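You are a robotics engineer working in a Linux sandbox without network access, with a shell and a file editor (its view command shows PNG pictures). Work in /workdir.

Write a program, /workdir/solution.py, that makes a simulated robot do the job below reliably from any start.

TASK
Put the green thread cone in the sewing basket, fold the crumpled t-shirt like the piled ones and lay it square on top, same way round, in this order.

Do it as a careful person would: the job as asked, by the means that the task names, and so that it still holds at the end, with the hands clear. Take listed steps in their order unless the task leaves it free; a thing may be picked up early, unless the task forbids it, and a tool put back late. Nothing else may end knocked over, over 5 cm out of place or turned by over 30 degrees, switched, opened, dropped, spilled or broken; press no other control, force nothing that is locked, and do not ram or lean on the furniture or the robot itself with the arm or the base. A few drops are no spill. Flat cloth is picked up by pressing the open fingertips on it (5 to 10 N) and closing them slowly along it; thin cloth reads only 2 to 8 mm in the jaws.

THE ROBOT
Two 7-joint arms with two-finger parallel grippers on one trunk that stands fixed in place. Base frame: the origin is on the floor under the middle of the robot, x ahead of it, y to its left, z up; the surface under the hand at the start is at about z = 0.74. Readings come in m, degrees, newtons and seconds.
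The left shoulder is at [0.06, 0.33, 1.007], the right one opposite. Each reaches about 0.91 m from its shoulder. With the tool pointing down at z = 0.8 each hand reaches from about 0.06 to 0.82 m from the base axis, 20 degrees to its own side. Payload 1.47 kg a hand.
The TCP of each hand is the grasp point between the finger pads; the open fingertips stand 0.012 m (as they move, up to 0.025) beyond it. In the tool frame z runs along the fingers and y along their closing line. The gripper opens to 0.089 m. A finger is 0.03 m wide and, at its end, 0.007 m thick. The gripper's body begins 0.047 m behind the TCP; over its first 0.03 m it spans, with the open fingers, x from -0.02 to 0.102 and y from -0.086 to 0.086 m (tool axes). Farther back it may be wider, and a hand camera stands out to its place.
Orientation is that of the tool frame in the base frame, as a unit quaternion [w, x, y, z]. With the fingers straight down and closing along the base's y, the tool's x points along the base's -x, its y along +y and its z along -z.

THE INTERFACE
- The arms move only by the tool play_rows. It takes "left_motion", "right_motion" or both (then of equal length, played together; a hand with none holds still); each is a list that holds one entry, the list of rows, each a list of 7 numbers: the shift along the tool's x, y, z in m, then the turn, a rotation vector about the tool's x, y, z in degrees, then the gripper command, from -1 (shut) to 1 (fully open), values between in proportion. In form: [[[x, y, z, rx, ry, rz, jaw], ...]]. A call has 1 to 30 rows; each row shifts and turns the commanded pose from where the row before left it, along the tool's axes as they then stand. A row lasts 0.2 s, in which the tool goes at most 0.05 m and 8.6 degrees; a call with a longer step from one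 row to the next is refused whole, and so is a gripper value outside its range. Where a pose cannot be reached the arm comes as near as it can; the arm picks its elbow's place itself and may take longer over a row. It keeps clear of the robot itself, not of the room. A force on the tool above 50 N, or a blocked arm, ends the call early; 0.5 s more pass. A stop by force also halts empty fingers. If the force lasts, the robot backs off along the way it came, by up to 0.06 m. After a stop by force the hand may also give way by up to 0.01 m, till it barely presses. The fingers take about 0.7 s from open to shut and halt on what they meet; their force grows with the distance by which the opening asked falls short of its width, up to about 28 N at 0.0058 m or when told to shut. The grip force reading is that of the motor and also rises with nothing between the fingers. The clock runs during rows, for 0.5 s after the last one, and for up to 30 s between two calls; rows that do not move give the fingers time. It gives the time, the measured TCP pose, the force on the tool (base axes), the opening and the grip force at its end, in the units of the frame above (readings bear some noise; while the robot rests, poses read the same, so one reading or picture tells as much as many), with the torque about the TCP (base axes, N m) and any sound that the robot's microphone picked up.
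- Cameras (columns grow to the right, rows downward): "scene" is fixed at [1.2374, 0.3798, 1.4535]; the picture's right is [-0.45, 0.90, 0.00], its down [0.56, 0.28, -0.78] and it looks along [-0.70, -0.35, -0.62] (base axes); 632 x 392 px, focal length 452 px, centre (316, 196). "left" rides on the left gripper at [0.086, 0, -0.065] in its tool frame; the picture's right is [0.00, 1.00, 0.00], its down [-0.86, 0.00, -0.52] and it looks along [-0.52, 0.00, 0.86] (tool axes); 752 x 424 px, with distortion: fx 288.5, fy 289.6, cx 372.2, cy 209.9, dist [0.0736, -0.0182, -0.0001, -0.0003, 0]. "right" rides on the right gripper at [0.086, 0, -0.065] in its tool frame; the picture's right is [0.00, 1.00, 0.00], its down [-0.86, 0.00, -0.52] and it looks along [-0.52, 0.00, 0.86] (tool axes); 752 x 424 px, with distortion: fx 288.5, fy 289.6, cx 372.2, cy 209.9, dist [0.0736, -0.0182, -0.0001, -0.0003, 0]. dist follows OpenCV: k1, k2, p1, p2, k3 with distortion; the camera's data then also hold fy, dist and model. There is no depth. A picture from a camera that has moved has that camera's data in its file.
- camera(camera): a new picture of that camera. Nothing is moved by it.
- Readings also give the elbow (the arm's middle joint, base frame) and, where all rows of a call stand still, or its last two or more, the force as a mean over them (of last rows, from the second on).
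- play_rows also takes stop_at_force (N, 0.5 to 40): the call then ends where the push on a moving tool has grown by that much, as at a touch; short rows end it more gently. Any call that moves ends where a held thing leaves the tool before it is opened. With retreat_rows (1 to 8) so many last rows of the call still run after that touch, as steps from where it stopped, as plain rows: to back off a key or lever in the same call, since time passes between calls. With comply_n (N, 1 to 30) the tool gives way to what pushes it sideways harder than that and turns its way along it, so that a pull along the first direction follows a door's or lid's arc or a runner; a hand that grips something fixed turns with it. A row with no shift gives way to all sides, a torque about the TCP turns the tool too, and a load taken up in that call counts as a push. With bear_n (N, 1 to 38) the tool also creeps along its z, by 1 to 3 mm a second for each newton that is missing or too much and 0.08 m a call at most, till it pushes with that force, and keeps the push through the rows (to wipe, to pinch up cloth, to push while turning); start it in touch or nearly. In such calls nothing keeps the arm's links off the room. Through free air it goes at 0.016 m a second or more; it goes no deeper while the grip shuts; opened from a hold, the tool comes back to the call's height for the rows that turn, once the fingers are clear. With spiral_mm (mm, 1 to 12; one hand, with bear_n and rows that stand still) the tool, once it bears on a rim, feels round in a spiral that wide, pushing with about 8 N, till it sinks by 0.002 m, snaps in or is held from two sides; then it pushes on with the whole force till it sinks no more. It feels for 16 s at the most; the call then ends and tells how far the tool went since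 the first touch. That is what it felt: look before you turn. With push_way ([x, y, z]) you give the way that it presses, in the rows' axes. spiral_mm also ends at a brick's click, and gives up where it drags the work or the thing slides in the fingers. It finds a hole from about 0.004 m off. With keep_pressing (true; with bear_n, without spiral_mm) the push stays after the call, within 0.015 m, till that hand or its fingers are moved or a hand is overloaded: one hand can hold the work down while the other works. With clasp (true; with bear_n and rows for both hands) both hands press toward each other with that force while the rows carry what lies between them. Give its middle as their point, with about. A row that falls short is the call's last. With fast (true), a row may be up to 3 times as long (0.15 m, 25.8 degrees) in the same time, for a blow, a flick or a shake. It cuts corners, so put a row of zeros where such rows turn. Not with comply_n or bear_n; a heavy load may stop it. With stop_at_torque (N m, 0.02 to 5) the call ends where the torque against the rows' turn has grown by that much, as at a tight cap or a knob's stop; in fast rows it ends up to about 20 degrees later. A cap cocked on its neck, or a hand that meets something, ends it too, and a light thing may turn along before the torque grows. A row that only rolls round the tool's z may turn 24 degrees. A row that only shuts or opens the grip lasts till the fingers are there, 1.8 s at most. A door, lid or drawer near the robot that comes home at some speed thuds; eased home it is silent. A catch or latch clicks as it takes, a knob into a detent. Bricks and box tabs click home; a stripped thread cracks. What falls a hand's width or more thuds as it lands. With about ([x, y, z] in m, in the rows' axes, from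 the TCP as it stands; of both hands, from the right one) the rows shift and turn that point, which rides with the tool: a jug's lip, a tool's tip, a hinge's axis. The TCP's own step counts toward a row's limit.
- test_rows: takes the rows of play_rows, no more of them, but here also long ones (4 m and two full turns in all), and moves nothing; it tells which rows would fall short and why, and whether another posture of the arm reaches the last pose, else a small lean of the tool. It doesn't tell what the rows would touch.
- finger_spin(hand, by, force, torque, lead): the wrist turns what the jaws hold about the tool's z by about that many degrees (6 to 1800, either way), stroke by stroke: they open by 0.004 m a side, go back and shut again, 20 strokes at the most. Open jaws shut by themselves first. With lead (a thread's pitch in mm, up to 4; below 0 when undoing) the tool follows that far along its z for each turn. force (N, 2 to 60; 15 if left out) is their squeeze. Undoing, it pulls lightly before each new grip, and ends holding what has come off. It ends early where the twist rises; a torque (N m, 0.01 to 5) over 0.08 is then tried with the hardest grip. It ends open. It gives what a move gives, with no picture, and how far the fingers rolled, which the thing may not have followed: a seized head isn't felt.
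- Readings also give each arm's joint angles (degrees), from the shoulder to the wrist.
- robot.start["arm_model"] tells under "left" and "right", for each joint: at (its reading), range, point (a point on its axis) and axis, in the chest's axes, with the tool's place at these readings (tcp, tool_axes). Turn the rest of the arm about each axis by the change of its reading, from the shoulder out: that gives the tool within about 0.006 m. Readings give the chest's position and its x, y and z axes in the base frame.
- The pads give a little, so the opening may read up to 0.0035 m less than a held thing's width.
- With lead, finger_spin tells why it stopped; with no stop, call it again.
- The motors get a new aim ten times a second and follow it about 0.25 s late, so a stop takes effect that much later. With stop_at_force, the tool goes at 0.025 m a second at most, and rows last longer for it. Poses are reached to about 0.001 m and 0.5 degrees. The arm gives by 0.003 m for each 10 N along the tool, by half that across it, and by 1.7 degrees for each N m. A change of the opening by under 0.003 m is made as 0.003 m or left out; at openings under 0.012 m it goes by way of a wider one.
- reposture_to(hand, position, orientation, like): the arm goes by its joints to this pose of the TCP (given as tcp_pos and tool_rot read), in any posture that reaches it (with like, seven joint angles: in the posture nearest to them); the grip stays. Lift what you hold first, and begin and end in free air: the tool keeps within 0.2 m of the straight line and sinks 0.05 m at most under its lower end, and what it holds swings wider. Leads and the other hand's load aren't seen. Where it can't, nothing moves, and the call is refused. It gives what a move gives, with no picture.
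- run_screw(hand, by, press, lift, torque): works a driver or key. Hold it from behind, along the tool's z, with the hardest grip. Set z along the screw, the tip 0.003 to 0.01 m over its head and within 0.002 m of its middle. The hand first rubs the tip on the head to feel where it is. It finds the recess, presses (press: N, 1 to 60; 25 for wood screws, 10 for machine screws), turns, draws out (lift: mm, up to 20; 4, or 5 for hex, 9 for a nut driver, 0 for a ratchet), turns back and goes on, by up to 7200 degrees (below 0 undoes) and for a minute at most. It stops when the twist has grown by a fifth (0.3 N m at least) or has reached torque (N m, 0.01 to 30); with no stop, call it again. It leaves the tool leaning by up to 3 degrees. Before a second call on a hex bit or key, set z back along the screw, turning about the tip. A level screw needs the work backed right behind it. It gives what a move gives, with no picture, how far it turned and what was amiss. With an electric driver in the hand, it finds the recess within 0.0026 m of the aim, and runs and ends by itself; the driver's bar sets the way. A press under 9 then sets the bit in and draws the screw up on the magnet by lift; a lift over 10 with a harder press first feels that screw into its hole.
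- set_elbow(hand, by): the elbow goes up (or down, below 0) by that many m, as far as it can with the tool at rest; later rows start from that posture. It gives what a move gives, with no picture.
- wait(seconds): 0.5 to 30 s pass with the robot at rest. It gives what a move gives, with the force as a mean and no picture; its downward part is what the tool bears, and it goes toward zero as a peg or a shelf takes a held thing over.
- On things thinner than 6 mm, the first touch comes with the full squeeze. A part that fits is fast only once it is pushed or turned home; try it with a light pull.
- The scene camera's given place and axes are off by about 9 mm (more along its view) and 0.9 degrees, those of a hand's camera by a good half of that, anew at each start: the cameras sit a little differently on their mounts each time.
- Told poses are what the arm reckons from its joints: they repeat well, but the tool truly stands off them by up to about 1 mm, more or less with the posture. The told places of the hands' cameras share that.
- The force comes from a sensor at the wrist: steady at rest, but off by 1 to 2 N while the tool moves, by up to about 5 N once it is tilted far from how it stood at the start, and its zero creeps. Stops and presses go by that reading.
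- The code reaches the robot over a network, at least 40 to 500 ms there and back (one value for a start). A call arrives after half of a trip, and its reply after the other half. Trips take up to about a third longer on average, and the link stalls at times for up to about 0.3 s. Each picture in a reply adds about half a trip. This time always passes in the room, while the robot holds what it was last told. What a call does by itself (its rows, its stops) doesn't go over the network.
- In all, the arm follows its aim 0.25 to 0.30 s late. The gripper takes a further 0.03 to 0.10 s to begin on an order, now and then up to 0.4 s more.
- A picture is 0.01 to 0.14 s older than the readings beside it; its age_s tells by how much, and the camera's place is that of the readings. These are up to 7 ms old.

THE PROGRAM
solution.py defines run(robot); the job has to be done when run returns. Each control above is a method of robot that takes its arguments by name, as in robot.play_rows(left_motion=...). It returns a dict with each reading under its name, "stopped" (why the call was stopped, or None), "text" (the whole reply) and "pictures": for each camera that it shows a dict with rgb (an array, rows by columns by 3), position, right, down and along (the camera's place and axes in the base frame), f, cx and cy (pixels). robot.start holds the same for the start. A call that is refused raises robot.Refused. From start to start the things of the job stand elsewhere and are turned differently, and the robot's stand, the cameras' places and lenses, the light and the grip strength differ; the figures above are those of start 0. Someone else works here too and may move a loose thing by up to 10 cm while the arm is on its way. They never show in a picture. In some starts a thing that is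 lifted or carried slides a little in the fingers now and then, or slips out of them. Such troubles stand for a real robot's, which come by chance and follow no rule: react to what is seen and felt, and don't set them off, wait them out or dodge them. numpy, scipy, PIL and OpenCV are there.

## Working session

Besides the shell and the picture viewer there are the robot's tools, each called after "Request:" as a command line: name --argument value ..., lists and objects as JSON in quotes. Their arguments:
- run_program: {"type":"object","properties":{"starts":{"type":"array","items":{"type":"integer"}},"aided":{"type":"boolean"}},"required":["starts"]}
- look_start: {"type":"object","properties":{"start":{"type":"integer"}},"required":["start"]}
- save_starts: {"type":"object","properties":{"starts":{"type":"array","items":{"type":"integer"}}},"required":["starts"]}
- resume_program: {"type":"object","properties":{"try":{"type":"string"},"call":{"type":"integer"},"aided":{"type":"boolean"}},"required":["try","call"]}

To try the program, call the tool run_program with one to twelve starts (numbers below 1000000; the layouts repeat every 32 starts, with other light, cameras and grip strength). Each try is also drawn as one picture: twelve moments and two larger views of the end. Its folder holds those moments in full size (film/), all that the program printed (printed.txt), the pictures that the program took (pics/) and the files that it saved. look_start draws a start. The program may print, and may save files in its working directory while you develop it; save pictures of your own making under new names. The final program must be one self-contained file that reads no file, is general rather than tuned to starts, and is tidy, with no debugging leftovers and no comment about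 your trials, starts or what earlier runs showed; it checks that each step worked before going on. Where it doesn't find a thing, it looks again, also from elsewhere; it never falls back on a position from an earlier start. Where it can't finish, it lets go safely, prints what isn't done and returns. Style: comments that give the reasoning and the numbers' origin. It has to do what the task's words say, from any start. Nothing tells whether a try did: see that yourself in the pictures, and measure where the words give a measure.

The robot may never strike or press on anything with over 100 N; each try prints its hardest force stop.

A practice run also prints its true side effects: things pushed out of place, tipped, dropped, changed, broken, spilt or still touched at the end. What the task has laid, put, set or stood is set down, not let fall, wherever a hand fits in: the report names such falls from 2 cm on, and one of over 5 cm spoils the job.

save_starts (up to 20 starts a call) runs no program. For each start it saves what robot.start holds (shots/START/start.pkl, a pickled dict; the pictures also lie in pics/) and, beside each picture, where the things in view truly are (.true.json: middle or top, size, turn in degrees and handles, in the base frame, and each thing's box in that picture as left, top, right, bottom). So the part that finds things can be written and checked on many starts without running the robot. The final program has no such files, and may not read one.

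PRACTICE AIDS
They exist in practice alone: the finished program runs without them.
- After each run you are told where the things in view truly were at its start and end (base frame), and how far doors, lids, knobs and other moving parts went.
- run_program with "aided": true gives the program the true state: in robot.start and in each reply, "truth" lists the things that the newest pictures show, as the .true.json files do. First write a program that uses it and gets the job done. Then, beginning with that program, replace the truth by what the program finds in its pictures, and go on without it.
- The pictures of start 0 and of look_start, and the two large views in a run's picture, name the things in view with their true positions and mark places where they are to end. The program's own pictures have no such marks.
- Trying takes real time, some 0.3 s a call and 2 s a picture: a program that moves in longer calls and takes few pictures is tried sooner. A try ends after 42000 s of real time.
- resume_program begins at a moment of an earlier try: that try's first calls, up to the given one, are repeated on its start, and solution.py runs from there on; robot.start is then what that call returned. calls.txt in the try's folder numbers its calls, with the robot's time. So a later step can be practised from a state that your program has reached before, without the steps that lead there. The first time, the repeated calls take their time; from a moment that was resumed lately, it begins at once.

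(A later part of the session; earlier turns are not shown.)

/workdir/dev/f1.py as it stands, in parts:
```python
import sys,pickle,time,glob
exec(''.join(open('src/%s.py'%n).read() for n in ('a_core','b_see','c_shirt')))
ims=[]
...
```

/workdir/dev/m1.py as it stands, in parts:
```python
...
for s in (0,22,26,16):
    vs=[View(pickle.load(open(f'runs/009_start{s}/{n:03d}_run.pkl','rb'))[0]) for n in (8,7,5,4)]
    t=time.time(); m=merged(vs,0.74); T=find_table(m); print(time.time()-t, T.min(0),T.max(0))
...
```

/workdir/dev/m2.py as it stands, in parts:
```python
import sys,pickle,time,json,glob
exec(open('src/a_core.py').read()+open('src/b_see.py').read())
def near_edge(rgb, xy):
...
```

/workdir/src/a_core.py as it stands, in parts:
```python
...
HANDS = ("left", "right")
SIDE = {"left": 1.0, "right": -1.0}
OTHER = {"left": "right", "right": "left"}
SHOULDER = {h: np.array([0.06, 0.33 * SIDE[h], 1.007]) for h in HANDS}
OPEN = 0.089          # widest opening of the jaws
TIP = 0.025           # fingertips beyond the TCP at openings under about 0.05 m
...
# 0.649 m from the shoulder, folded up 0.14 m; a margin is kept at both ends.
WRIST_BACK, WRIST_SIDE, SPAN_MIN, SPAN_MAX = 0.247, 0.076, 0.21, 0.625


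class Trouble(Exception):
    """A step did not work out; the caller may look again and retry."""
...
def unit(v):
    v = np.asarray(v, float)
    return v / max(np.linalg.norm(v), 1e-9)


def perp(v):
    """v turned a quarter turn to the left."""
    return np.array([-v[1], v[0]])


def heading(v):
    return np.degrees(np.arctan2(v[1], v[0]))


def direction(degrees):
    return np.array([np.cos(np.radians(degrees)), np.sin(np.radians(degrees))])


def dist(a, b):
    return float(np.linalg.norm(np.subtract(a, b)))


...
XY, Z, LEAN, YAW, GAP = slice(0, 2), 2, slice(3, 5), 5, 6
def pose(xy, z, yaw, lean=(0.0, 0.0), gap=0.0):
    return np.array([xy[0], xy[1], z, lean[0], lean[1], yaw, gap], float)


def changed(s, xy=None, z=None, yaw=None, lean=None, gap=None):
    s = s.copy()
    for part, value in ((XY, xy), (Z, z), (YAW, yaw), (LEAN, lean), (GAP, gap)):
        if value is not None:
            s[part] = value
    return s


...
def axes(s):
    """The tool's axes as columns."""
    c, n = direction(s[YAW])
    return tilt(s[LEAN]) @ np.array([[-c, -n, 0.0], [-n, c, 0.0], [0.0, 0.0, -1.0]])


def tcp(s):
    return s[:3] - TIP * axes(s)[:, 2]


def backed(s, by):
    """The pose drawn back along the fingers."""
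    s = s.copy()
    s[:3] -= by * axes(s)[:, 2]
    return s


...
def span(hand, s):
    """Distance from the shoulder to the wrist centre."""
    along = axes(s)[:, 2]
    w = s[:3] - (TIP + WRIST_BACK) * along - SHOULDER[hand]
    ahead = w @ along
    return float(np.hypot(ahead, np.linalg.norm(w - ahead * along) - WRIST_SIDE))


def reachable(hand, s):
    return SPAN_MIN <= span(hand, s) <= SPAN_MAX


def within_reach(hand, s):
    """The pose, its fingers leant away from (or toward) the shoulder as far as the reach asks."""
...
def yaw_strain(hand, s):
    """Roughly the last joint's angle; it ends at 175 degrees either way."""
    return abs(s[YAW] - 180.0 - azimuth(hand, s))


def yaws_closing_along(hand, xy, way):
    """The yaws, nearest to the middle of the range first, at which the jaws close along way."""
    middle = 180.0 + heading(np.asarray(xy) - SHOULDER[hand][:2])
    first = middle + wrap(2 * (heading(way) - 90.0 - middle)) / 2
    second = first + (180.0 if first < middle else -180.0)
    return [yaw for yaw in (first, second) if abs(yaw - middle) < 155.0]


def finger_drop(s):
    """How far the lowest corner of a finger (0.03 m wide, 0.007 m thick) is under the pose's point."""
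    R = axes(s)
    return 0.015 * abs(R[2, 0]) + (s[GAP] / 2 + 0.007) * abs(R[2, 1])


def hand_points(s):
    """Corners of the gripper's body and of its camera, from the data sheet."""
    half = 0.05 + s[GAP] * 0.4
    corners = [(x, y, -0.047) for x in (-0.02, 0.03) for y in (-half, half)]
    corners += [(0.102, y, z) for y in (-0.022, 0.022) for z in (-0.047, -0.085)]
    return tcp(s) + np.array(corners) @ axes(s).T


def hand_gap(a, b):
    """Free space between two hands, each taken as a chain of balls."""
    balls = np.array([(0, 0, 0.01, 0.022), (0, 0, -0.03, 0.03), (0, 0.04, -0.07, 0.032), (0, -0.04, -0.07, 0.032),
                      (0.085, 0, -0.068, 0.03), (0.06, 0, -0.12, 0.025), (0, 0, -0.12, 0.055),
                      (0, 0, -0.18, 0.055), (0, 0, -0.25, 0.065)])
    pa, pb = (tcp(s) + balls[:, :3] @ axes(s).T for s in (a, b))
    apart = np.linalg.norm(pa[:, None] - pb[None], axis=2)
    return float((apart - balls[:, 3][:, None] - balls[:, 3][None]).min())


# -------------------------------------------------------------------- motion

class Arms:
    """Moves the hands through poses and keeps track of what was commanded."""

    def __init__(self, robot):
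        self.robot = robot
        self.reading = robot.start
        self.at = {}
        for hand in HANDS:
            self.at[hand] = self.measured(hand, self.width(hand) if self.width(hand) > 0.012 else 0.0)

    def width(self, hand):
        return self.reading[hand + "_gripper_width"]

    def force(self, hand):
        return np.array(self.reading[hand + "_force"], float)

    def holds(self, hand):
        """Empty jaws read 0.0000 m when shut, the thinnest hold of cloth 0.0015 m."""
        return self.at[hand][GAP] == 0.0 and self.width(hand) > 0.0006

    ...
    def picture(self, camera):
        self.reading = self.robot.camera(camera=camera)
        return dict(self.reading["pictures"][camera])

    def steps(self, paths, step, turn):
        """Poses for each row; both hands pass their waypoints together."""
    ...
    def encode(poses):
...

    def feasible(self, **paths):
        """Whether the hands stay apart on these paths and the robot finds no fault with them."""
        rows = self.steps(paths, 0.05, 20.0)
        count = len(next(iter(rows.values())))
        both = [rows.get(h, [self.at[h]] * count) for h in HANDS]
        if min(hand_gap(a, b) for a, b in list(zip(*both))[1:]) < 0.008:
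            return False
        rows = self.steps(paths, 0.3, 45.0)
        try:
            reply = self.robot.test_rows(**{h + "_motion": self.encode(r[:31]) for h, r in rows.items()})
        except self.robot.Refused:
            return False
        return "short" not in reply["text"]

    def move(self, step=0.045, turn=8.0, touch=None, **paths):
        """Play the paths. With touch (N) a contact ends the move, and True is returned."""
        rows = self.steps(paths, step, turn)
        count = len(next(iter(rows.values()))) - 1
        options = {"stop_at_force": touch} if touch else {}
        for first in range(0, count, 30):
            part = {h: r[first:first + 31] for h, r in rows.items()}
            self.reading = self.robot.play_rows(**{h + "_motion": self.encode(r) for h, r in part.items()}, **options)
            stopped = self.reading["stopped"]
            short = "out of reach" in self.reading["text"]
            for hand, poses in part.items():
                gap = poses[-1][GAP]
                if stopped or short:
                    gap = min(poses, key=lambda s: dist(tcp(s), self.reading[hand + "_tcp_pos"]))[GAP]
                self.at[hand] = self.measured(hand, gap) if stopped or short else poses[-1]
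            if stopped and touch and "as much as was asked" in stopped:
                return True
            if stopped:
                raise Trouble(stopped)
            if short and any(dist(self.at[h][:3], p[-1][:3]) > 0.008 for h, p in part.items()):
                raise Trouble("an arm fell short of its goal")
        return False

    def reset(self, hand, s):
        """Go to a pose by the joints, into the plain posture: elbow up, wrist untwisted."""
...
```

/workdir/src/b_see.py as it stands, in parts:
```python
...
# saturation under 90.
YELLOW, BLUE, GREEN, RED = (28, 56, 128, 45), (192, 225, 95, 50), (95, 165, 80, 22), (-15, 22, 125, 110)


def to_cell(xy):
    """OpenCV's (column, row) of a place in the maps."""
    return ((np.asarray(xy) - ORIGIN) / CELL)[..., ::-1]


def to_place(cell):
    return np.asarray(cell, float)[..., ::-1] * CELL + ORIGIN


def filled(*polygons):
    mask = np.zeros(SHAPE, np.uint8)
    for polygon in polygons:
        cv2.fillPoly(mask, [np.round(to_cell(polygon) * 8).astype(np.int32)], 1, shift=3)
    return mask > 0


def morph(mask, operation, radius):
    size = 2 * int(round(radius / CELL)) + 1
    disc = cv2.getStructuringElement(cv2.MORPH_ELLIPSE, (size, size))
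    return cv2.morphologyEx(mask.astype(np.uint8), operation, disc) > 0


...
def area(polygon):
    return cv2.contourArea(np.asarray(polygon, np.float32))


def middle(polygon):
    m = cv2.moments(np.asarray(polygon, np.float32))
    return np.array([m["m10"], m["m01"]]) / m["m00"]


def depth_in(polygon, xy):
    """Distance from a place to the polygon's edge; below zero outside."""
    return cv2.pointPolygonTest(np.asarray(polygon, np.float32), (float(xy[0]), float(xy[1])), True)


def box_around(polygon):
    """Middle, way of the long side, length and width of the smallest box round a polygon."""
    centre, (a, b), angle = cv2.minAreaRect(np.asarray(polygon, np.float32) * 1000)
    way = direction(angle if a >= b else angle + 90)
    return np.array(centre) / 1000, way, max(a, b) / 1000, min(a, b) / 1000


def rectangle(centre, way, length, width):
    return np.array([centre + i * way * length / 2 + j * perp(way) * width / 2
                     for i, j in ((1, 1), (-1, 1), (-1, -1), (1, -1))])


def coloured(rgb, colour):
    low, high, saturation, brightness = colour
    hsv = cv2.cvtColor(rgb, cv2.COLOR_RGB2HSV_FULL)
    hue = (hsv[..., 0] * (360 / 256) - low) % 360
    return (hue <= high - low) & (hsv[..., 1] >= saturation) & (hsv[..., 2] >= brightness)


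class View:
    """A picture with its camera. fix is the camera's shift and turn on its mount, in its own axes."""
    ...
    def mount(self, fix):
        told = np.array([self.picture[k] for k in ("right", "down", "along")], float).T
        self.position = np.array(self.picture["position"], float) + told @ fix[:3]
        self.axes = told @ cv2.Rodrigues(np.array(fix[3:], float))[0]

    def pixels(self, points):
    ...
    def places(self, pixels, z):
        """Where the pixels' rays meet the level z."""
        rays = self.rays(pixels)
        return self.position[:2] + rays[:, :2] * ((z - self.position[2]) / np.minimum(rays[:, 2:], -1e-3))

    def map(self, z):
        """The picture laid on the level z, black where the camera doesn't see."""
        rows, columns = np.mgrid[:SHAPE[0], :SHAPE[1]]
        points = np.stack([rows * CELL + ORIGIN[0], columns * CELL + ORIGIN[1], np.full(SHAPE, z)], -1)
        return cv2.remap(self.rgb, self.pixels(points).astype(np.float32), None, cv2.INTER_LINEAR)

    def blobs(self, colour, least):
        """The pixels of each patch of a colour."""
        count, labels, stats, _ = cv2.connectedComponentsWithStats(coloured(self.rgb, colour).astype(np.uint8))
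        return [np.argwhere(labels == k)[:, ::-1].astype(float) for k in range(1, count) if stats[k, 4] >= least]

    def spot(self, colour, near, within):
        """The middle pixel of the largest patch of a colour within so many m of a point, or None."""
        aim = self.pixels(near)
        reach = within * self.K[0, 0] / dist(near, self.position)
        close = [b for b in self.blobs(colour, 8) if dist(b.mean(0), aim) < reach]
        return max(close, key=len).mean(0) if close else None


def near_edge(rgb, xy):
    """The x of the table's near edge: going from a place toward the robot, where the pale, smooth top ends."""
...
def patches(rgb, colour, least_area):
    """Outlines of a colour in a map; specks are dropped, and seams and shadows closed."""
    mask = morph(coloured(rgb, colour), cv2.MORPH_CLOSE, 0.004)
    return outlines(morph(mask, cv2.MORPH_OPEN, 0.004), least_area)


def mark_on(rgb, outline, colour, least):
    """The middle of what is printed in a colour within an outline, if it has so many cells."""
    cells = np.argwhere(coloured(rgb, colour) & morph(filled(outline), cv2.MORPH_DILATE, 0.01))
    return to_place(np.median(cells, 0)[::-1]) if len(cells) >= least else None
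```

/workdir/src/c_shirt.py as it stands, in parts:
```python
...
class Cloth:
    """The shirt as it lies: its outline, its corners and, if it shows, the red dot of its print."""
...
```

View /workdir/dev/v2.png

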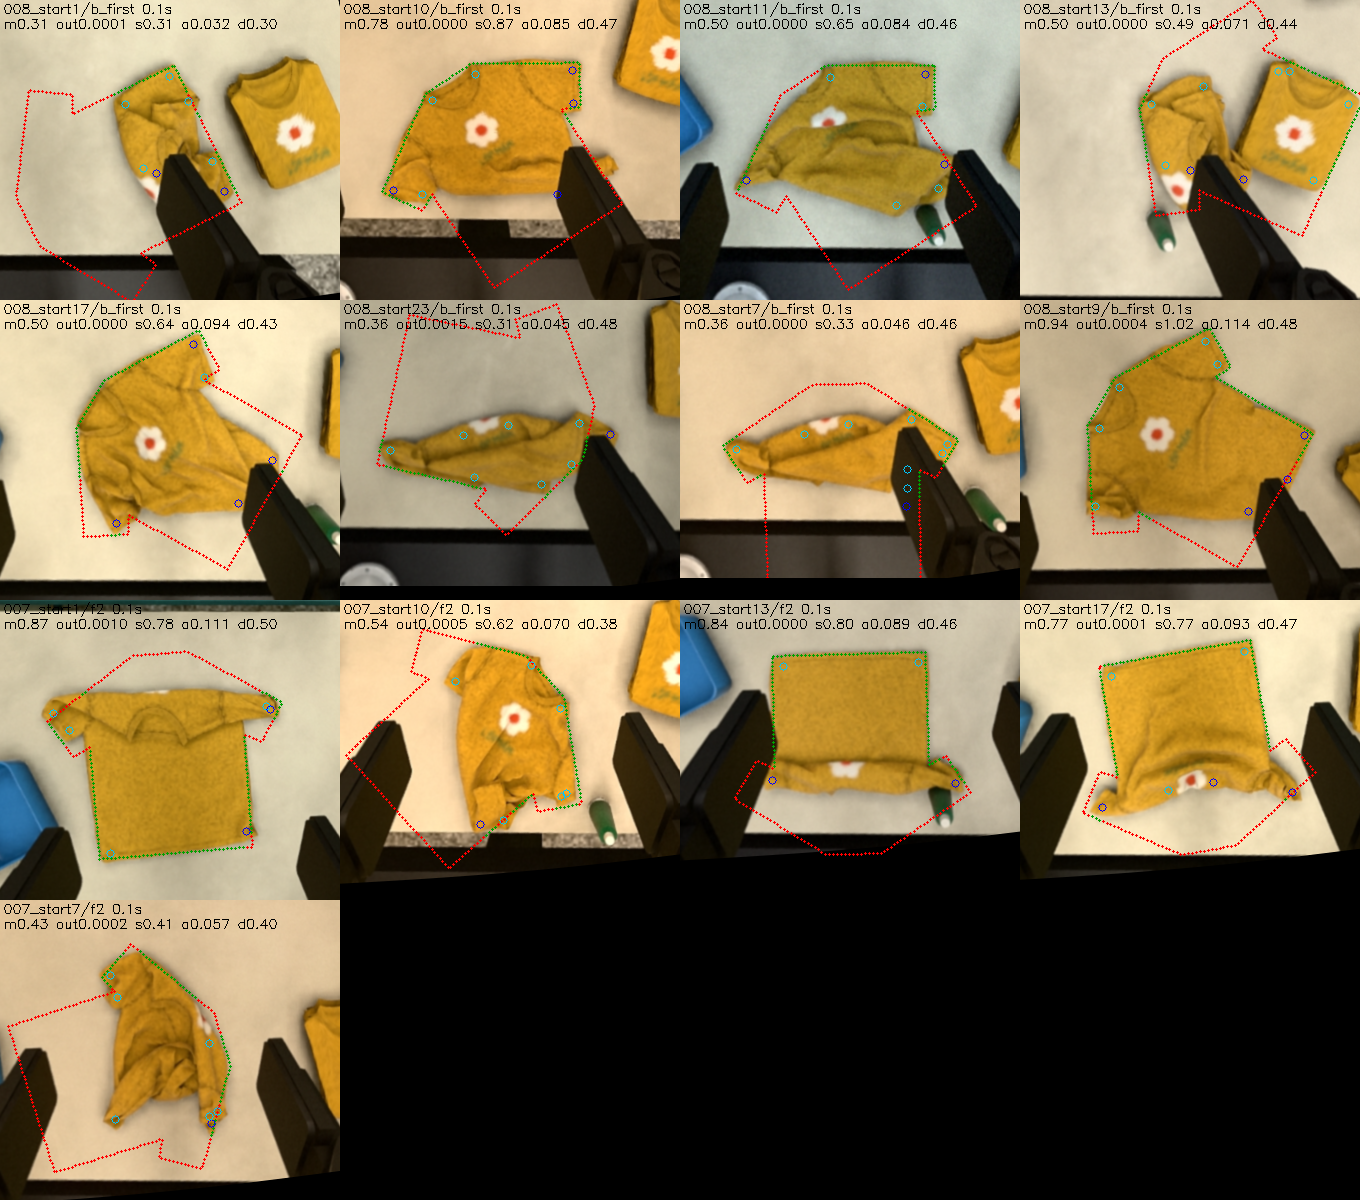

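```bash
cd /workdir && python3 - <<'EOF'
s=open('src/a_core.py').read()
i=s.index('def hand_points(s):'); j=s.index('# -------------------------------------------------------------------- motion')
s=s[:i]+'''def hand_points(s):
    """Corners of the fingertips, then of the gripper's body and of its camera, from the data sheet."""
    outer, half = s[GAP] / 2 + 0.007, 0.05 + s[GAP] * 0.4
    corners = [(x, y, TIP) for x in (-0.012, 0.012) for y in (-outer, outer)]
    corners += [(x, y, -0.047) for x in (-0.02, 0.03) for y in (-half, 0.0, half)]
    corners += [(x, y, z) for x in (0.065, 0.102) for y in (-0.022, 0.022) for z in (-0.047, -0.085)]
    return tcp(s) + np.array(corners) @ axes(s).T


# The hand as a chain of balls in the tool's axes: x, y, z and radius.
HAND_BALLS = np.array([(0, 0, 0.01, 0.022), (0, 0, -0.03, 0.03), (0, 0.04, -0.07, 0.032), (0, -0.04, -0.07, 0.032),
                       (0.085, 0, -0.068, 0.03), (0.06, 0, -0.12, 0.025), (0, 0, -0.12, 0.055),
                       (0, 0, -0.18, 0.055), (0, 0, -0.25, 0.06)])


def arm_balls(hand, s):
    """Middles and radii of balls that cover hand and forearm, with the elbow up."""
    R, point = axes(s), tcp(s)
    wrist = point - WRIST_BACK * R[:, 2]
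    back = SHOULDER[hand] - wrist
    wrist = wrist + WRIST_SIDE * unit(back - (back @ R[:, 2]) * R[:, 2])
    out, length = unit(wrist - SHOULDER[hand]), np.clip(dist(wrist, SHOULDER[hand]), 0.1, 0.645)
    ahead = (UPPER_ARM ** 2 - FOREARM ** 2 + length ** 2) / (2 * length)
    rise = np.sqrt(max(UPPER_ARM ** 2 - ahead ** 2, 0.0))
    elbow = SHOULDER[hand] + ahead * out + rise * unit((0, 0, 1) - out[2] * out)
    middles = np.vstack([point + HAND_BALLS[:, :3] @ R.T, np.linspace(wrist, elbow, 6)])
    return middles, np.r_[HAND_BALLS[:, 3], [0.06] * 6]


def gap_between(a, b):
    """Free space between two sets of balls."""
    return float((np.linalg.norm(a[0][:, None] - b[0][None], axis=2) - a[1][:, None] - b[1][None]).min())


'''+s[j:]
s=s.replace("WRIST_BACK, WRIST_SIDE, SPAN_MIN, SPAN_MAX = 0.247, 0.076, 0.21, 0.625\n","WRIST_BACK, WRIST_SIDE, SPAN_MIN, SPAN_MAX = 0.247, 0.076, 0.21, 0.625\nUPPER_ARM, FOREARM = 0.298, 0.351\n")
i=s.index('    def feasible(self, **paths):'); j=s.index('    def move(self')
s=s[:i]+'''    def apart(self, **paths):
        """The least free space between the arms on these paths."""
        rows = self.steps(paths, 0.04, 20.0)
        count = len(next(iter(rows.values())))
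        left, right = (rows.get(h, [self.at[h]] * count)[1:] for h in HANDS)
        return min(gap_between(arm_balls("left", a), arm_balls("right", b)) for a, b in zip(left, right))

    def feasible(self, **paths):
        """Whether the arms stay apart on these paths and the robot finds no fault with them."""
        if self.apart(**paths) < 0.005:
            return False
        rows = self.steps(paths, 0.12, 30.0)
        try:
            reply = self.robot.test_rows(**{h + "_motion": self.encode(r[:31]) for h, r in rows.items()})
        except self.robot.Refused:
            return False
        return "short" not in reply["text"]

'''+s[j:]
open('src/a_core.py','w').write(s)
EOF
cat > src/d_bench.py <<'EOF'


# ------------------------------------------------------------- the workplace

BASKET_HEIGHT, CONE_HEIGHT = 0.05, 0.086      # as the cameras measure them
# The ray, in the tool's axes, through the middle of that part of a hand camera's
# picture which the open fingers leave free (rows 0 to 268), and the camera's place.
FREE_RAY, CAMERA = unit((-0.325, 0.0, 0.98)), np.array([0.086, 0.0, -0.065])


class Pile:
    def __init__(self, centre, up, length, width, dot):
        self.centre, self.up, self.length, self.width, self.dot = centre, up, length, width, dot
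        self.outline = rectangle(centre, up, length, width)


class Bench:
    """Knows where things are, and moves the hands among them."""

    def __init__(self, robot):
        self.arms = Arms(robot)
        self.fix = {hand: np.zeros(6) for hand in HANDS}
        self.table = 0.74                     # until a hand has felt it
        self.pile_top = self.table + 0.04     # until the camera has measured it
        self.pile = self.basket = None
        self.edge = 0.3
        self.centre = np.array([0.55, 0.0])   # of the free room between basket and pile

    # ---- moving

    def obstacles(self):
        """Outlines with the height of their tops."""
        found = [(self.pile.outline, self.pile_top)] if self.pile else []
        if self.basket is not None:
            found += [(self.basket, self.table + BASKET_HEIGHT),
                      (rectangle(middle(self.basket), direction(0), 0.07, 0.07), self.table + CONE_HEIGHT + 0.01)]
        return found

    def clear(self, s):
        """Whether the hand keeps off table, pile and basket in this pose."""
        points = hand_points(s)
        if points[4:, 2].min() < self.table + 0.02:
            return False
        for outline, top in self.obstacles():
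            for i, p in enumerate(points):
                margin = 0.001 if i < 4 else 0.008
                if p[2] < top + margin - 0.006 and depth_in(outline, p) > -margin:
                    return False
        return True

    def rest(self, hand):
        """A pose beside the work, out of the other arm's way and out of its camera's."""
        y = SIDE[hand] * max(0.3, SIDE[hand] * self.centre[1] + 0.37)
        return pose((0.42, y), self.table + 0.3, 180.0 + 25 * SIDE[hand], gap=OPEN)

    def go(self, fast=True, **goals):
        """Take empty hands to poses through the air over the things on the table."""
        arms, safe = self.arms, self.table + 0.15

        def path(hand):
            now, goal = arms.at[hand], goals[hand]
            return [within_reach(hand, changed(s, z=max(s[Z], safe))) for s in (now, goal)] + [goal]

        for attempt in range(2):
            if arms.feasible(**{h: path(h) for h in goals}):
                arms.move(**{h: path(h) for h in goals})
                return
            if attempt == 0:
                # Long moves can wind an arm up; it is unwound at its resting place.
                arms.move(**{h: path(h)[:1] for h in goals})
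                for hand in sorted(HANDS, key=lambda h: arms.at[h][0]):
                    arms.reset(hand, self.rest(hand))
        raise Trouble("no way for the %s hand" % " and the ".join(goals))

    def grips(self, hand, xy, way, gap, z=None, slack=45):
        """Poses that pinch at xy, closing along way or up to slack degrees off it, each with a cost; the best first.

        The hand leans only about its closing line, so that both fingertips touch."""
        found = []
        for twist in range(-slack, slack + 1, 15):
            for yaw in yaws_closing_along(hand, xy, direction(heading(way) + twist)):
                for lean in (-20, -10, 0, 10, 20, 30, 40):
                    camera = -direction(yaw)
                    s = pose(xy + camera * 0.012 * np.clip(lean / 20, -1, 1), 0.0, yaw, lean * camera, gap)
                    s[Z] = (self.table if z is None else z) + 0.001 + 0.8 * finger_drop(s)
                    cost = abs(twist) + 0.8 * abs(lean) + 0.15 * yaw_strain(hand, s) - 8 * SIDE[hand] * camera[1]
                    if reachable(hand, s) and yaw_strain(hand, s) < 150:
                        found.append((cost, s))
        return [(cost, s) for cost, s in sorted(found, key=lambda option: option[0]) if self.clear(s)]

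    def grip_pair(self, options):
        """Of the grips of each hand the best two that leave the arms room: their cost and the poses, or None."""
        left, right = ([(cost, s, arm_balls(h, s)) for cost, s in options[h][:30]] for h in HANDS)
        for a, b in sorted(itertools.product(left, right), key=lambda pair: pair[0][0] + pair[1][0]):
            if gap_between(a[2], b[2]) > 0.03:
                return a[0] + b[0], {"left": a[1], "right": b[1]}
        return None

    def press(self, **goals):
        """Lower hands the last bit on to the cloth; one that meets a thick layer stays on top of it."""
        arms = self.arms
        while goals and arms.move(touch=12.0, **{h: [s] for h, s in goals.items()}):
            del goals[max(goals, key=lambda h: arms.force(h)[2])]

    def pinch(self, inward=None, **grips):
        """Press the open fingertips on the cloth and shut them.

        With inward (a way for each hand) the hand moves so that the finger on that side stays where it is."""
        arms = self.arms
        self.go(**{h: changed(s, z=s[Z] + 0.02) for h, s in grips.items()})
        self.press(**grips)
        paths = {}
        for hand in grips:
            s = arms.at[hand]
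            closing = axes(s)[:2, 1]
            shift = closing * np.sign(closing @ inward[hand]) * (s[GAP] / 2 - 0.002) if inward else np.zeros(2)
            paths[hand] = [changed(s, xy=s[XY] + shift * k, gap=s[GAP] * (1 - k)) for k in (0.25, 0.5, 0.75, 1, 1)]
        arms.move(**{h: path if inward else path[-1:] for h, path in paths.items()})
        if not all(arms.holds(hand) for hand in grips):
            raise Trouble("a hand missed the cloth")

    def release(self, *hands):
        """Open a little and draw the fingers straight out of the cloth."""
        paths = {}
        for hand in hands:
            s = changed(self.arms.at[hand], gap=0.03)
            out = backed(s, 0.05)
            paths[hand] = [s, out, within_reach(hand, changed(out, z=out[Z] + 0.06))]
        self.arms.move(step=0.03, **paths)

    # ---- looking

    def view(self, hand):
        return View(self.arms.picture(hand), self.fix[hand])

    def look_pose(self, hand, xy, distance):
        """A pose that has a place in the middle of the camera's free view, as near straight down as the arm reaches."""
        out = unit(xy - SHOULDER[hand][:2])
        for extra in (0, 4, -4, 8, -8, 12, -12, 16, -16, 20, -20, 25, -25, 30, -30, 40):
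            s = pose((0, 0), 0, 180.0, np.array([18.0, 0.0]) + extra * out, OPEN)
            s[:3] = np.r_[xy, self.table] - axes(s) @ (distance * FREE_RAY + CAMERA - (0, 0, TIP))
            if SPAN_MIN + 0.05 < span(hand, s) < SPAN_MAX - 0.02:
                return s
        raise Trouble("the %s camera can't be brought over a place" % hand)

    def look(self, hand, xy, distance=0.6):
        goals = {hand: self.look_pose(hand, np.asarray(xy), distance)}
        if not self.arms.holds(OTHER[hand]):
            goals[OTHER[hand]] = self.rest(OTHER[hand])
        self.go(**goals)
        return self.view(hand)

    def see_basket(self, view):
        """Update the basket's outline, if the picture shows all of it: its rim is a full rectangle."""
        for outline in patches(view.map(self.table + BASKET_HEIGHT), BLUE, 0.012):
            centre, way, length, width = box_around(outline)
            if 0.16 < length < 0.24 and 0.12 < width < 0.2 and view.shows(outline, self.table + BASKET_HEIGHT):
                self.basket = rectangle(centre, way, length, width)
                return True
        return False

    def see_pile(self, view):
        """Update the pile: a yellow rectangle with the print's red dot in its middle and green words under that."""
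        rgb = view.map(self.pile_top)
        for outline in patches(rgb, YELLOW, 0.03):
            centre, way, length, width = box_around(outline)
            dot, words = mark_on(rgb, outline, RED, 15), mark_on(rgb, outline, WORDS, 5)
            if (dot is not None and words is not None and dist(dot, centre) < 0.035 and length < 0.3
                    and area(outline) > 0.82 * length * width and view.shows(outline, self.pile_top)):
                if abs(way @ unit(dot - words)) < 0.7:
                    way, length, width = perp(way), width, length
                self.pile = Pile(centre, way * np.sign(way @ (dot - words)), length, width, dot)
                return True
        return False

    def cloth_in(self, view, height=0.005):
        """The largest piece of yellow on the table that is not the pile, or None."""
        z = self.table + height
        rgb = view.map(z)
        rgb[:max(0, int(to_cell((self.edge - 0.06, 0))[1]))] = 0
        corners = [np.r_[p, level] for p in self.pile.outline for level in (self.table, self.pile_top)]
        hidden = cv2.convexHull(view.places(view.pixels(corners), z).astype(np.float32))[:, 0]
        rgb[morph(filled(hidden), cv2.MORPH_DILATE, 0.004)] = 0
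        near = [o for o in patches(rgb, YELLOW, 0.004) if dist(middle(o), self.centre) < 0.45]
        return Cloth(near[0], mark_on(rgb, near[0], RED, 15)) if near else None

    def look_at_cloth(self, xy=None, distance=0.64, height=0.005):
        """Look at the shirt; again, and from farther off, if a part of it is out of the picture."""
        xy = self.centre if xy is None else xy
        for attempt in range(3):
            view = self.look("right", xy, min(distance + 0.05 * attempt, 0.72))
            cloth = self.cloth_in(view, height)
            if cloth and (attempt == 2 or view.shows(cloth.outline, self.table + height)):
                return cloth
            xy = (cloth.outline.min(0) + cloth.outline.max(0)) / 2 if cloth else self.centre - (0.1 * attempt, 0.1)
        raise Trouble("the shirt is not to be seen")

    # ---- getting to know the place

    def survey(self):
        """Find basket, pile and the table's near edge, and the free room between them."""
        arms = self.arms
        for hand in HANDS:
            arms.reset(hand, pose((0.45, 0.26 * SIDE[hand] - 0.04), self.table + 0.46, 180.0, (22, 0)))
        for hand, see, y in (("left", self.see_basket, 0.38), ("right", self.see_pile, -0.4)):
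            for place in ((0.55, y), (0.7, y), (0.4, y), (0.55, y / 2), (0.55, 1.4 * y)):
                self.go(**{hand: self.look_pose(hand, np.array(place), 0.68)})
                if see(self.view(hand)):
                    break
            else:
                raise Trouble("the %s is not to be seen" % ("basket" if hand == "left" else "pile"))
        self.centre[1] = (self.basket[:, 1].min() + self.pile.outline[:, 1].max()) / 2
        self.calibrate()
        view = self.look("right", (0.45, self.centre[1]), 0.64)
        self.edge = near_edge(view.map(self.table), (0.55, self.centre[1]))
        self.centre[0] = self.hem_line() + LENGTH / 2

    def hem_line(self):
        """The x where the flat shirt begins: on the table, and not so near that the arms are cramped."""
        return max(self.edge + 0.02, 0.3)

    def calibrate(self):
        """Find how the right camera sits on its mount, and the pile's height, from views of the pile's red dot."""
        dot = np.r_[self.pile.dot, self.pile_top]
        facing = 180.0 + heading(dot[:2] - SHOULDER["right"][:2])
        seen = []
        for turn, height, aside in ((0, 0.36, 0.12), (-80, 0.34, 0.0), (-80, 0.13, 0.0), (0, 0.13, 0.0),
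                                    (80, 0.13, 0.0), (80, 0.34, 0.0), (0, 0.36, -0.12)):
            s = pose(dot[:2] + aside * direction(facing - 90), dot[2] + height, facing + turn, gap=OPEN)
            self.go(right=within_reach("right", s))
            view = View(self.arms.picture("right"))
            pixel = view.spot(RED, dot, 0.04)
            if pixel is not None:
                seen.append((view, pixel))

        def misses(x):
            for view, _ in seen:
                view.mount(x[:6])
            # In units of the errors to expect: half a pixel; 5 mm and 0.01 rad on the mount; 0.02 m for the dot.
            return np.r_[np.ravel([view.pixels(x[6:]) - pixel for view, pixel in seen]) / 0.5,
                         x[:3] / 0.005, x[3:6] / 0.01, (x[6:] - dot) / 0.02]

        if len(seen) >= 4:
            x = least_squares(misses, np.r_[np.zeros(6), dot], loss="soft_l1", x_scale=0.01).x
            self.fix["right"], self.pile_top = x[:6], x[8]
        self.see_pile(self.look("right", self.pile.centre, 0.45))
EOF
python3 - <<'EOF'
s=open('/workdir/src/b_see.py').read()
s=s.replace('''    def blobs(self, colour, least):''','''    def shows(self, outline, z):
        """Whether an outline is whole: it runs neither along the picture's border nor along a black finger."""
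        u, v = self.pixels(np.c_[outline, np.full(len(outline), z)]).T
        rows, columns = self.rgb.shape[:2]
        if u.min() < 5 or v.min() < 5 or u.max() > columns - 6 or v.max() > rows - 6:
            return False
        black = cv2.dilate((self.rgb.max(2) < 45).astype(np.uint8), np.ones((11, 11)))
        return (black[v.astype(int), u.astype(int)] * (v > 0.6 * rows)).sum() < 6

    def blobs(self, colour, least):''')
s=s.replace("(-15, 22, 125, 110)\n","(-15, 22, 125, 110)\nWORDS = (58, 150, 60, 45)      # the green lettering, blurred into the yellow round it\n")
open('/workdir/src/b_see.py','w').write(s)
EOF
cat > dev/f2.py <<'EOF'
import sys,pickle,time,glob
exec(''.join(open('src/%s.py'%n).read() for n in ('a_core','b_see','c_shirt','d_bench')))
class R: start=pickle.load(open('shots/0/start.pkl','rb'))
for s in (0,22,26,16):
    for n in (4,5,7,8):
        b=Bench(R); v=View(pickle.load(open(f'runs/009_start{s}/{n:03d}_run.pkl','rb'))[0])
        rb,rp=b.see_basket(v),b.see_pile(v)
        rgb=v.map(0.78); w=[(coloured(rgb,WORDS)&filled(o)).sum() for o in patches(rgb,YELLOW,0.03)]
        print(s,n,rb and np.round(np.r_[box_around(b.basket)[0],box_around(b.basket)[2:]],3),rp and np.round([*b.pile.centre,heading(b.pile.up),b.pile.length,b.pile.width],3),w,'edge %.3f'%near_edge(v.map(0.74),(0.55,{0:-.03,22:-.2,26:.24,16:-.04}[s])), 'finger',np.percentile(v.rgb[330:400,215:235].max(2),[50,90]))
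EOF
python3 dev/f2.py
```

```text
0 4 [0.625 0.315 0.181 0.144] False [np.int64(0)] edge 0.344 finger [29. 34.]
0 5 False False [] edge 0.342 finger [21. 23.]
0 7 [0.622 0.313 0.179 0.149] False [np.int64(0)] edge 0.344 finger [28. 31.]
0 8 False False [np.int64(0)] edge 0.344 finger [20. 21.]
22 4 [0.525 0.211 0.177 0.138] False [] edge 0.282 finger [17. 19.]
22 5 [0.541 0.191 0.195 0.158] False [np.int64(0)] edge 0.302 finger [20. 22.]
22 7 [0.528 0.207 0.177 0.144] False [] edge 0.286 finger [22. 24.]
22 8 [0.547 0.189 0.184 0.163] False [np.int64(0)] edge 0.304 finger [20. 23.]
26 4 [0.626 0.567 0.177 0.16 ] False [np.int64(0)] edge 0.394 finger [ 25. 119.]
26 5 False False [np.int64(0), np.int64(0)] edge 0.398 finger [19. 21.]
26 7 [0.629 0.565 0.183 0.167] False [np.int64(0)] edge 0.396 finger [27. 30.]
26 8 False False [np.int64(0), np.int64(0)] edge 0.398 finger [18. 20.]
16 4 False False [np.int64(0)] edge 0.200 finger [26. 27.]
16 5 False False [np.int64(0)] edge 0.202 finger [14. 15.]
16 7 False False [np.int64(0)] edge 0.198 finger [32. 34.]
16 8 False False [np.int64(0)] edge 0.200 finger [14. 16.]
```

```bash
cd /workdir && cat > dev/f3.py <<'EOF'
import sys,pickle,time,glob
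exec(''.join(open('src/%s.py'%n).read() for n in ('a_core','b_see','c_shirt','d_bench')))
for s in (0,22,26,16):
    v=View(pickle.load(open(f'runs/009_start{s}/008_run.pkl','rb'))[0]); rgb=v.map(0.78)
    for o in patches(rgb,YELLOW,0.03):
        c,w,l,wd=box_around(o); m=morph(filled(o),cv2.MORPH_ERODE,0.012); h=cv2.cvtColor(rgb,cv2.COLOR_RGB2HSV_FULL)
        hue=h[...,0]*360/256; sat=m&(h[...,1]>110)
        print(s,c.round(3),round(l,3),round(wd,3),round(area(o)/l/wd,2),np.percentile(hue[sat],[50,90,97,99,100]).round(1))
        base=np.median(hue[sat]); cells=np.argwhere(sat&(hue>base+6)); print(len(cells), to_place(np.median(cells,0)[::-1]).round(3) if len(cells) else None, mark_on(rgb,o,RED,15))
EOF
python3 dev/f3.py
```

```text
Traceback (most recent call last):
  File "/workdir/dev/f3.py", line 7, in <module>
    hue=h[...,0]*360/256; sat=m&(h[...,1]>110)
        ~~~~~~~~^~~~
OverflowError: Python integer 360 out of bounds for uint8
```

```bash
cd /workdir && sed -i 's|h\[...,0\]\*360/256|h[...,0]*(360/256)|' dev/f3.py && python3 dev/f3.py
```

```text
0 [ 0.732 -0.456] 0.22 0.179 0.91 [43.6 43.6 47.8 49.2 53.4]
42 [ 0.659 -0.45 ] [ 0.718 -0.448]
22 [ 0.676 -0.587] 0.217 0.179 0.92 [42.2 42.2 46.4 47.8 52. ]
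36 [ 0.6   -0.585] [ 0.662 -0.578]
26 [ 0.661 -0.173] 0.218 0.189 0.89 [39.4 40.8 43.6 45.  47.8]
36 [ 0.591 -0.19 ] [ 0.644 -0.174]
26 [0.658 0.195] 0.219 0.206 0.73 [39.4 40.8 40.8 40.8 43.6]
0 None None
16 [ 0.352 -0.403] 0.232 0.178 0.92 [42.2 43.6 46.4 47.8 50.6]
39 [ 0.268 -0.43 ] [ 0.324 -0.4  ]
```

```bash
cd /workdir && python3 - <<'EOF'
s=open('src/b_see.py').read()
s=s.replace("WORDS = (58, 150, 60, 45)      # the green lettering, blurred into the yellow round it\n","")
s+='''

def words_on(rgb, outline):
    """The middle of the lettering. Its thin green strokes blur into the yellow: they are just the greenest cells."""
    cells = np.argwhere(morph(filled(outline), cv2.MORPH_ERODE, 0.014)
                        & (cv2.cvtColor(rgb, cv2.COLOR_RGB2HSV_FULL)[..., 1] > 110))
    red, green, _ = rgb[tuple(cells.T)].T + 1.0
    return to_place(np.median(cells[np.argsort(green / red)[-100:]], 0)[::-1])
'''
open('src/b_see.py','w').write(s)
s=open('src/d_bench.py').read()
s=s.replace('''            dot, words = mark_on(rgb, outline, RED, 15), mark_on(rgb, outline, WORDS, 5)
            if (dot is not None and words is not None and dist(dot, centre) < 0.035 and length < 0.3
                    and area(outline) > 0.82 * length * width and view.shows(outline, self.pile_top)):
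''','''            dot = mark_on(rgb, outline, RED, 15)
            if (dot is not None and dist(dot, centre) < 0.04 and length < 0.3
                    and area(outline) > 0.82 * length * width and view.shows(outline, self.pile_top)):
                words = words_on(rgb, outline)
''')
open('src/d_bench.py','w').write(s)
s=open('dev/f2.py').read()
s=s.replace("rgb=v.map(0.78); w=[(coloured(rgb,WORDS)&filled(o)).sum() for o in patches(rgb,YELLOW,0.03)]","w=rp and dist(b.pile.dot,words_on(v.map(0.78),b.pile.outline))")
open('dev/f2.py','w').write(s)
EOF
python3 dev/f2.py | cut -c1-150
```

```text
0 4 [0.625 0.315 0.181 0.144] False False edge 0.344 finger [29. 34.]
0 5 False False False edge 0.342 finger [21. 23.]
0 7 [0.622 0.313 0.179 0.149] False False edge 0.344 finger [28. 31.]
0 8 False [  0.732  -0.456 -19.093   0.22    0.179] 0.05433231082882455 edge 0.344 finger [20. 21.]
22 4 [0.525 0.211 0.177 0.138] False False edge 0.282 finger [17. 19.]
22 5 [0.541 0.191 0.195 0.158] False False edge 0.302 finger [20. 22.]
22 7 [0.528 0.207 0.177 0.144] False False edge 0.286 finger [22. 24.]
22 8 [0.547 0.189 0.184 0.163] [  0.676  -0.587 -25.159   0.217   0.179] 0.05632051136131483 edge 0.304 finger [20. 23.]
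26 4 [0.626 0.567 0.177 0.16 ] False False edge 0.394 finger [ 25. 119.]
26 5 False False False edge 0.398 finger [19. 21.]
26 7 [0.629 0.565 0.183 0.167] [ 0.658 -0.16  12.155  0.221  0.178] 0.04716990566028306 edge 0.396 finger [27. 30.]
26 8 False [ 0.661 -0.173 10.176  0.218  0.189] 0.048083261120685276 edge 0.398 finger [18. 20.]
16 4 False False False edge 0.200 finger [26. 27.]
16 5 False [ 0.348 -0.402 -1.432  0.23   0.18 ] 0.05604462507680821 edge 0.202 finger [14. 15.]
16 7 False False False edge 0.198 finger [32. 34.]
16 8 False False False edge 0.200 finger [14. 16.]
```

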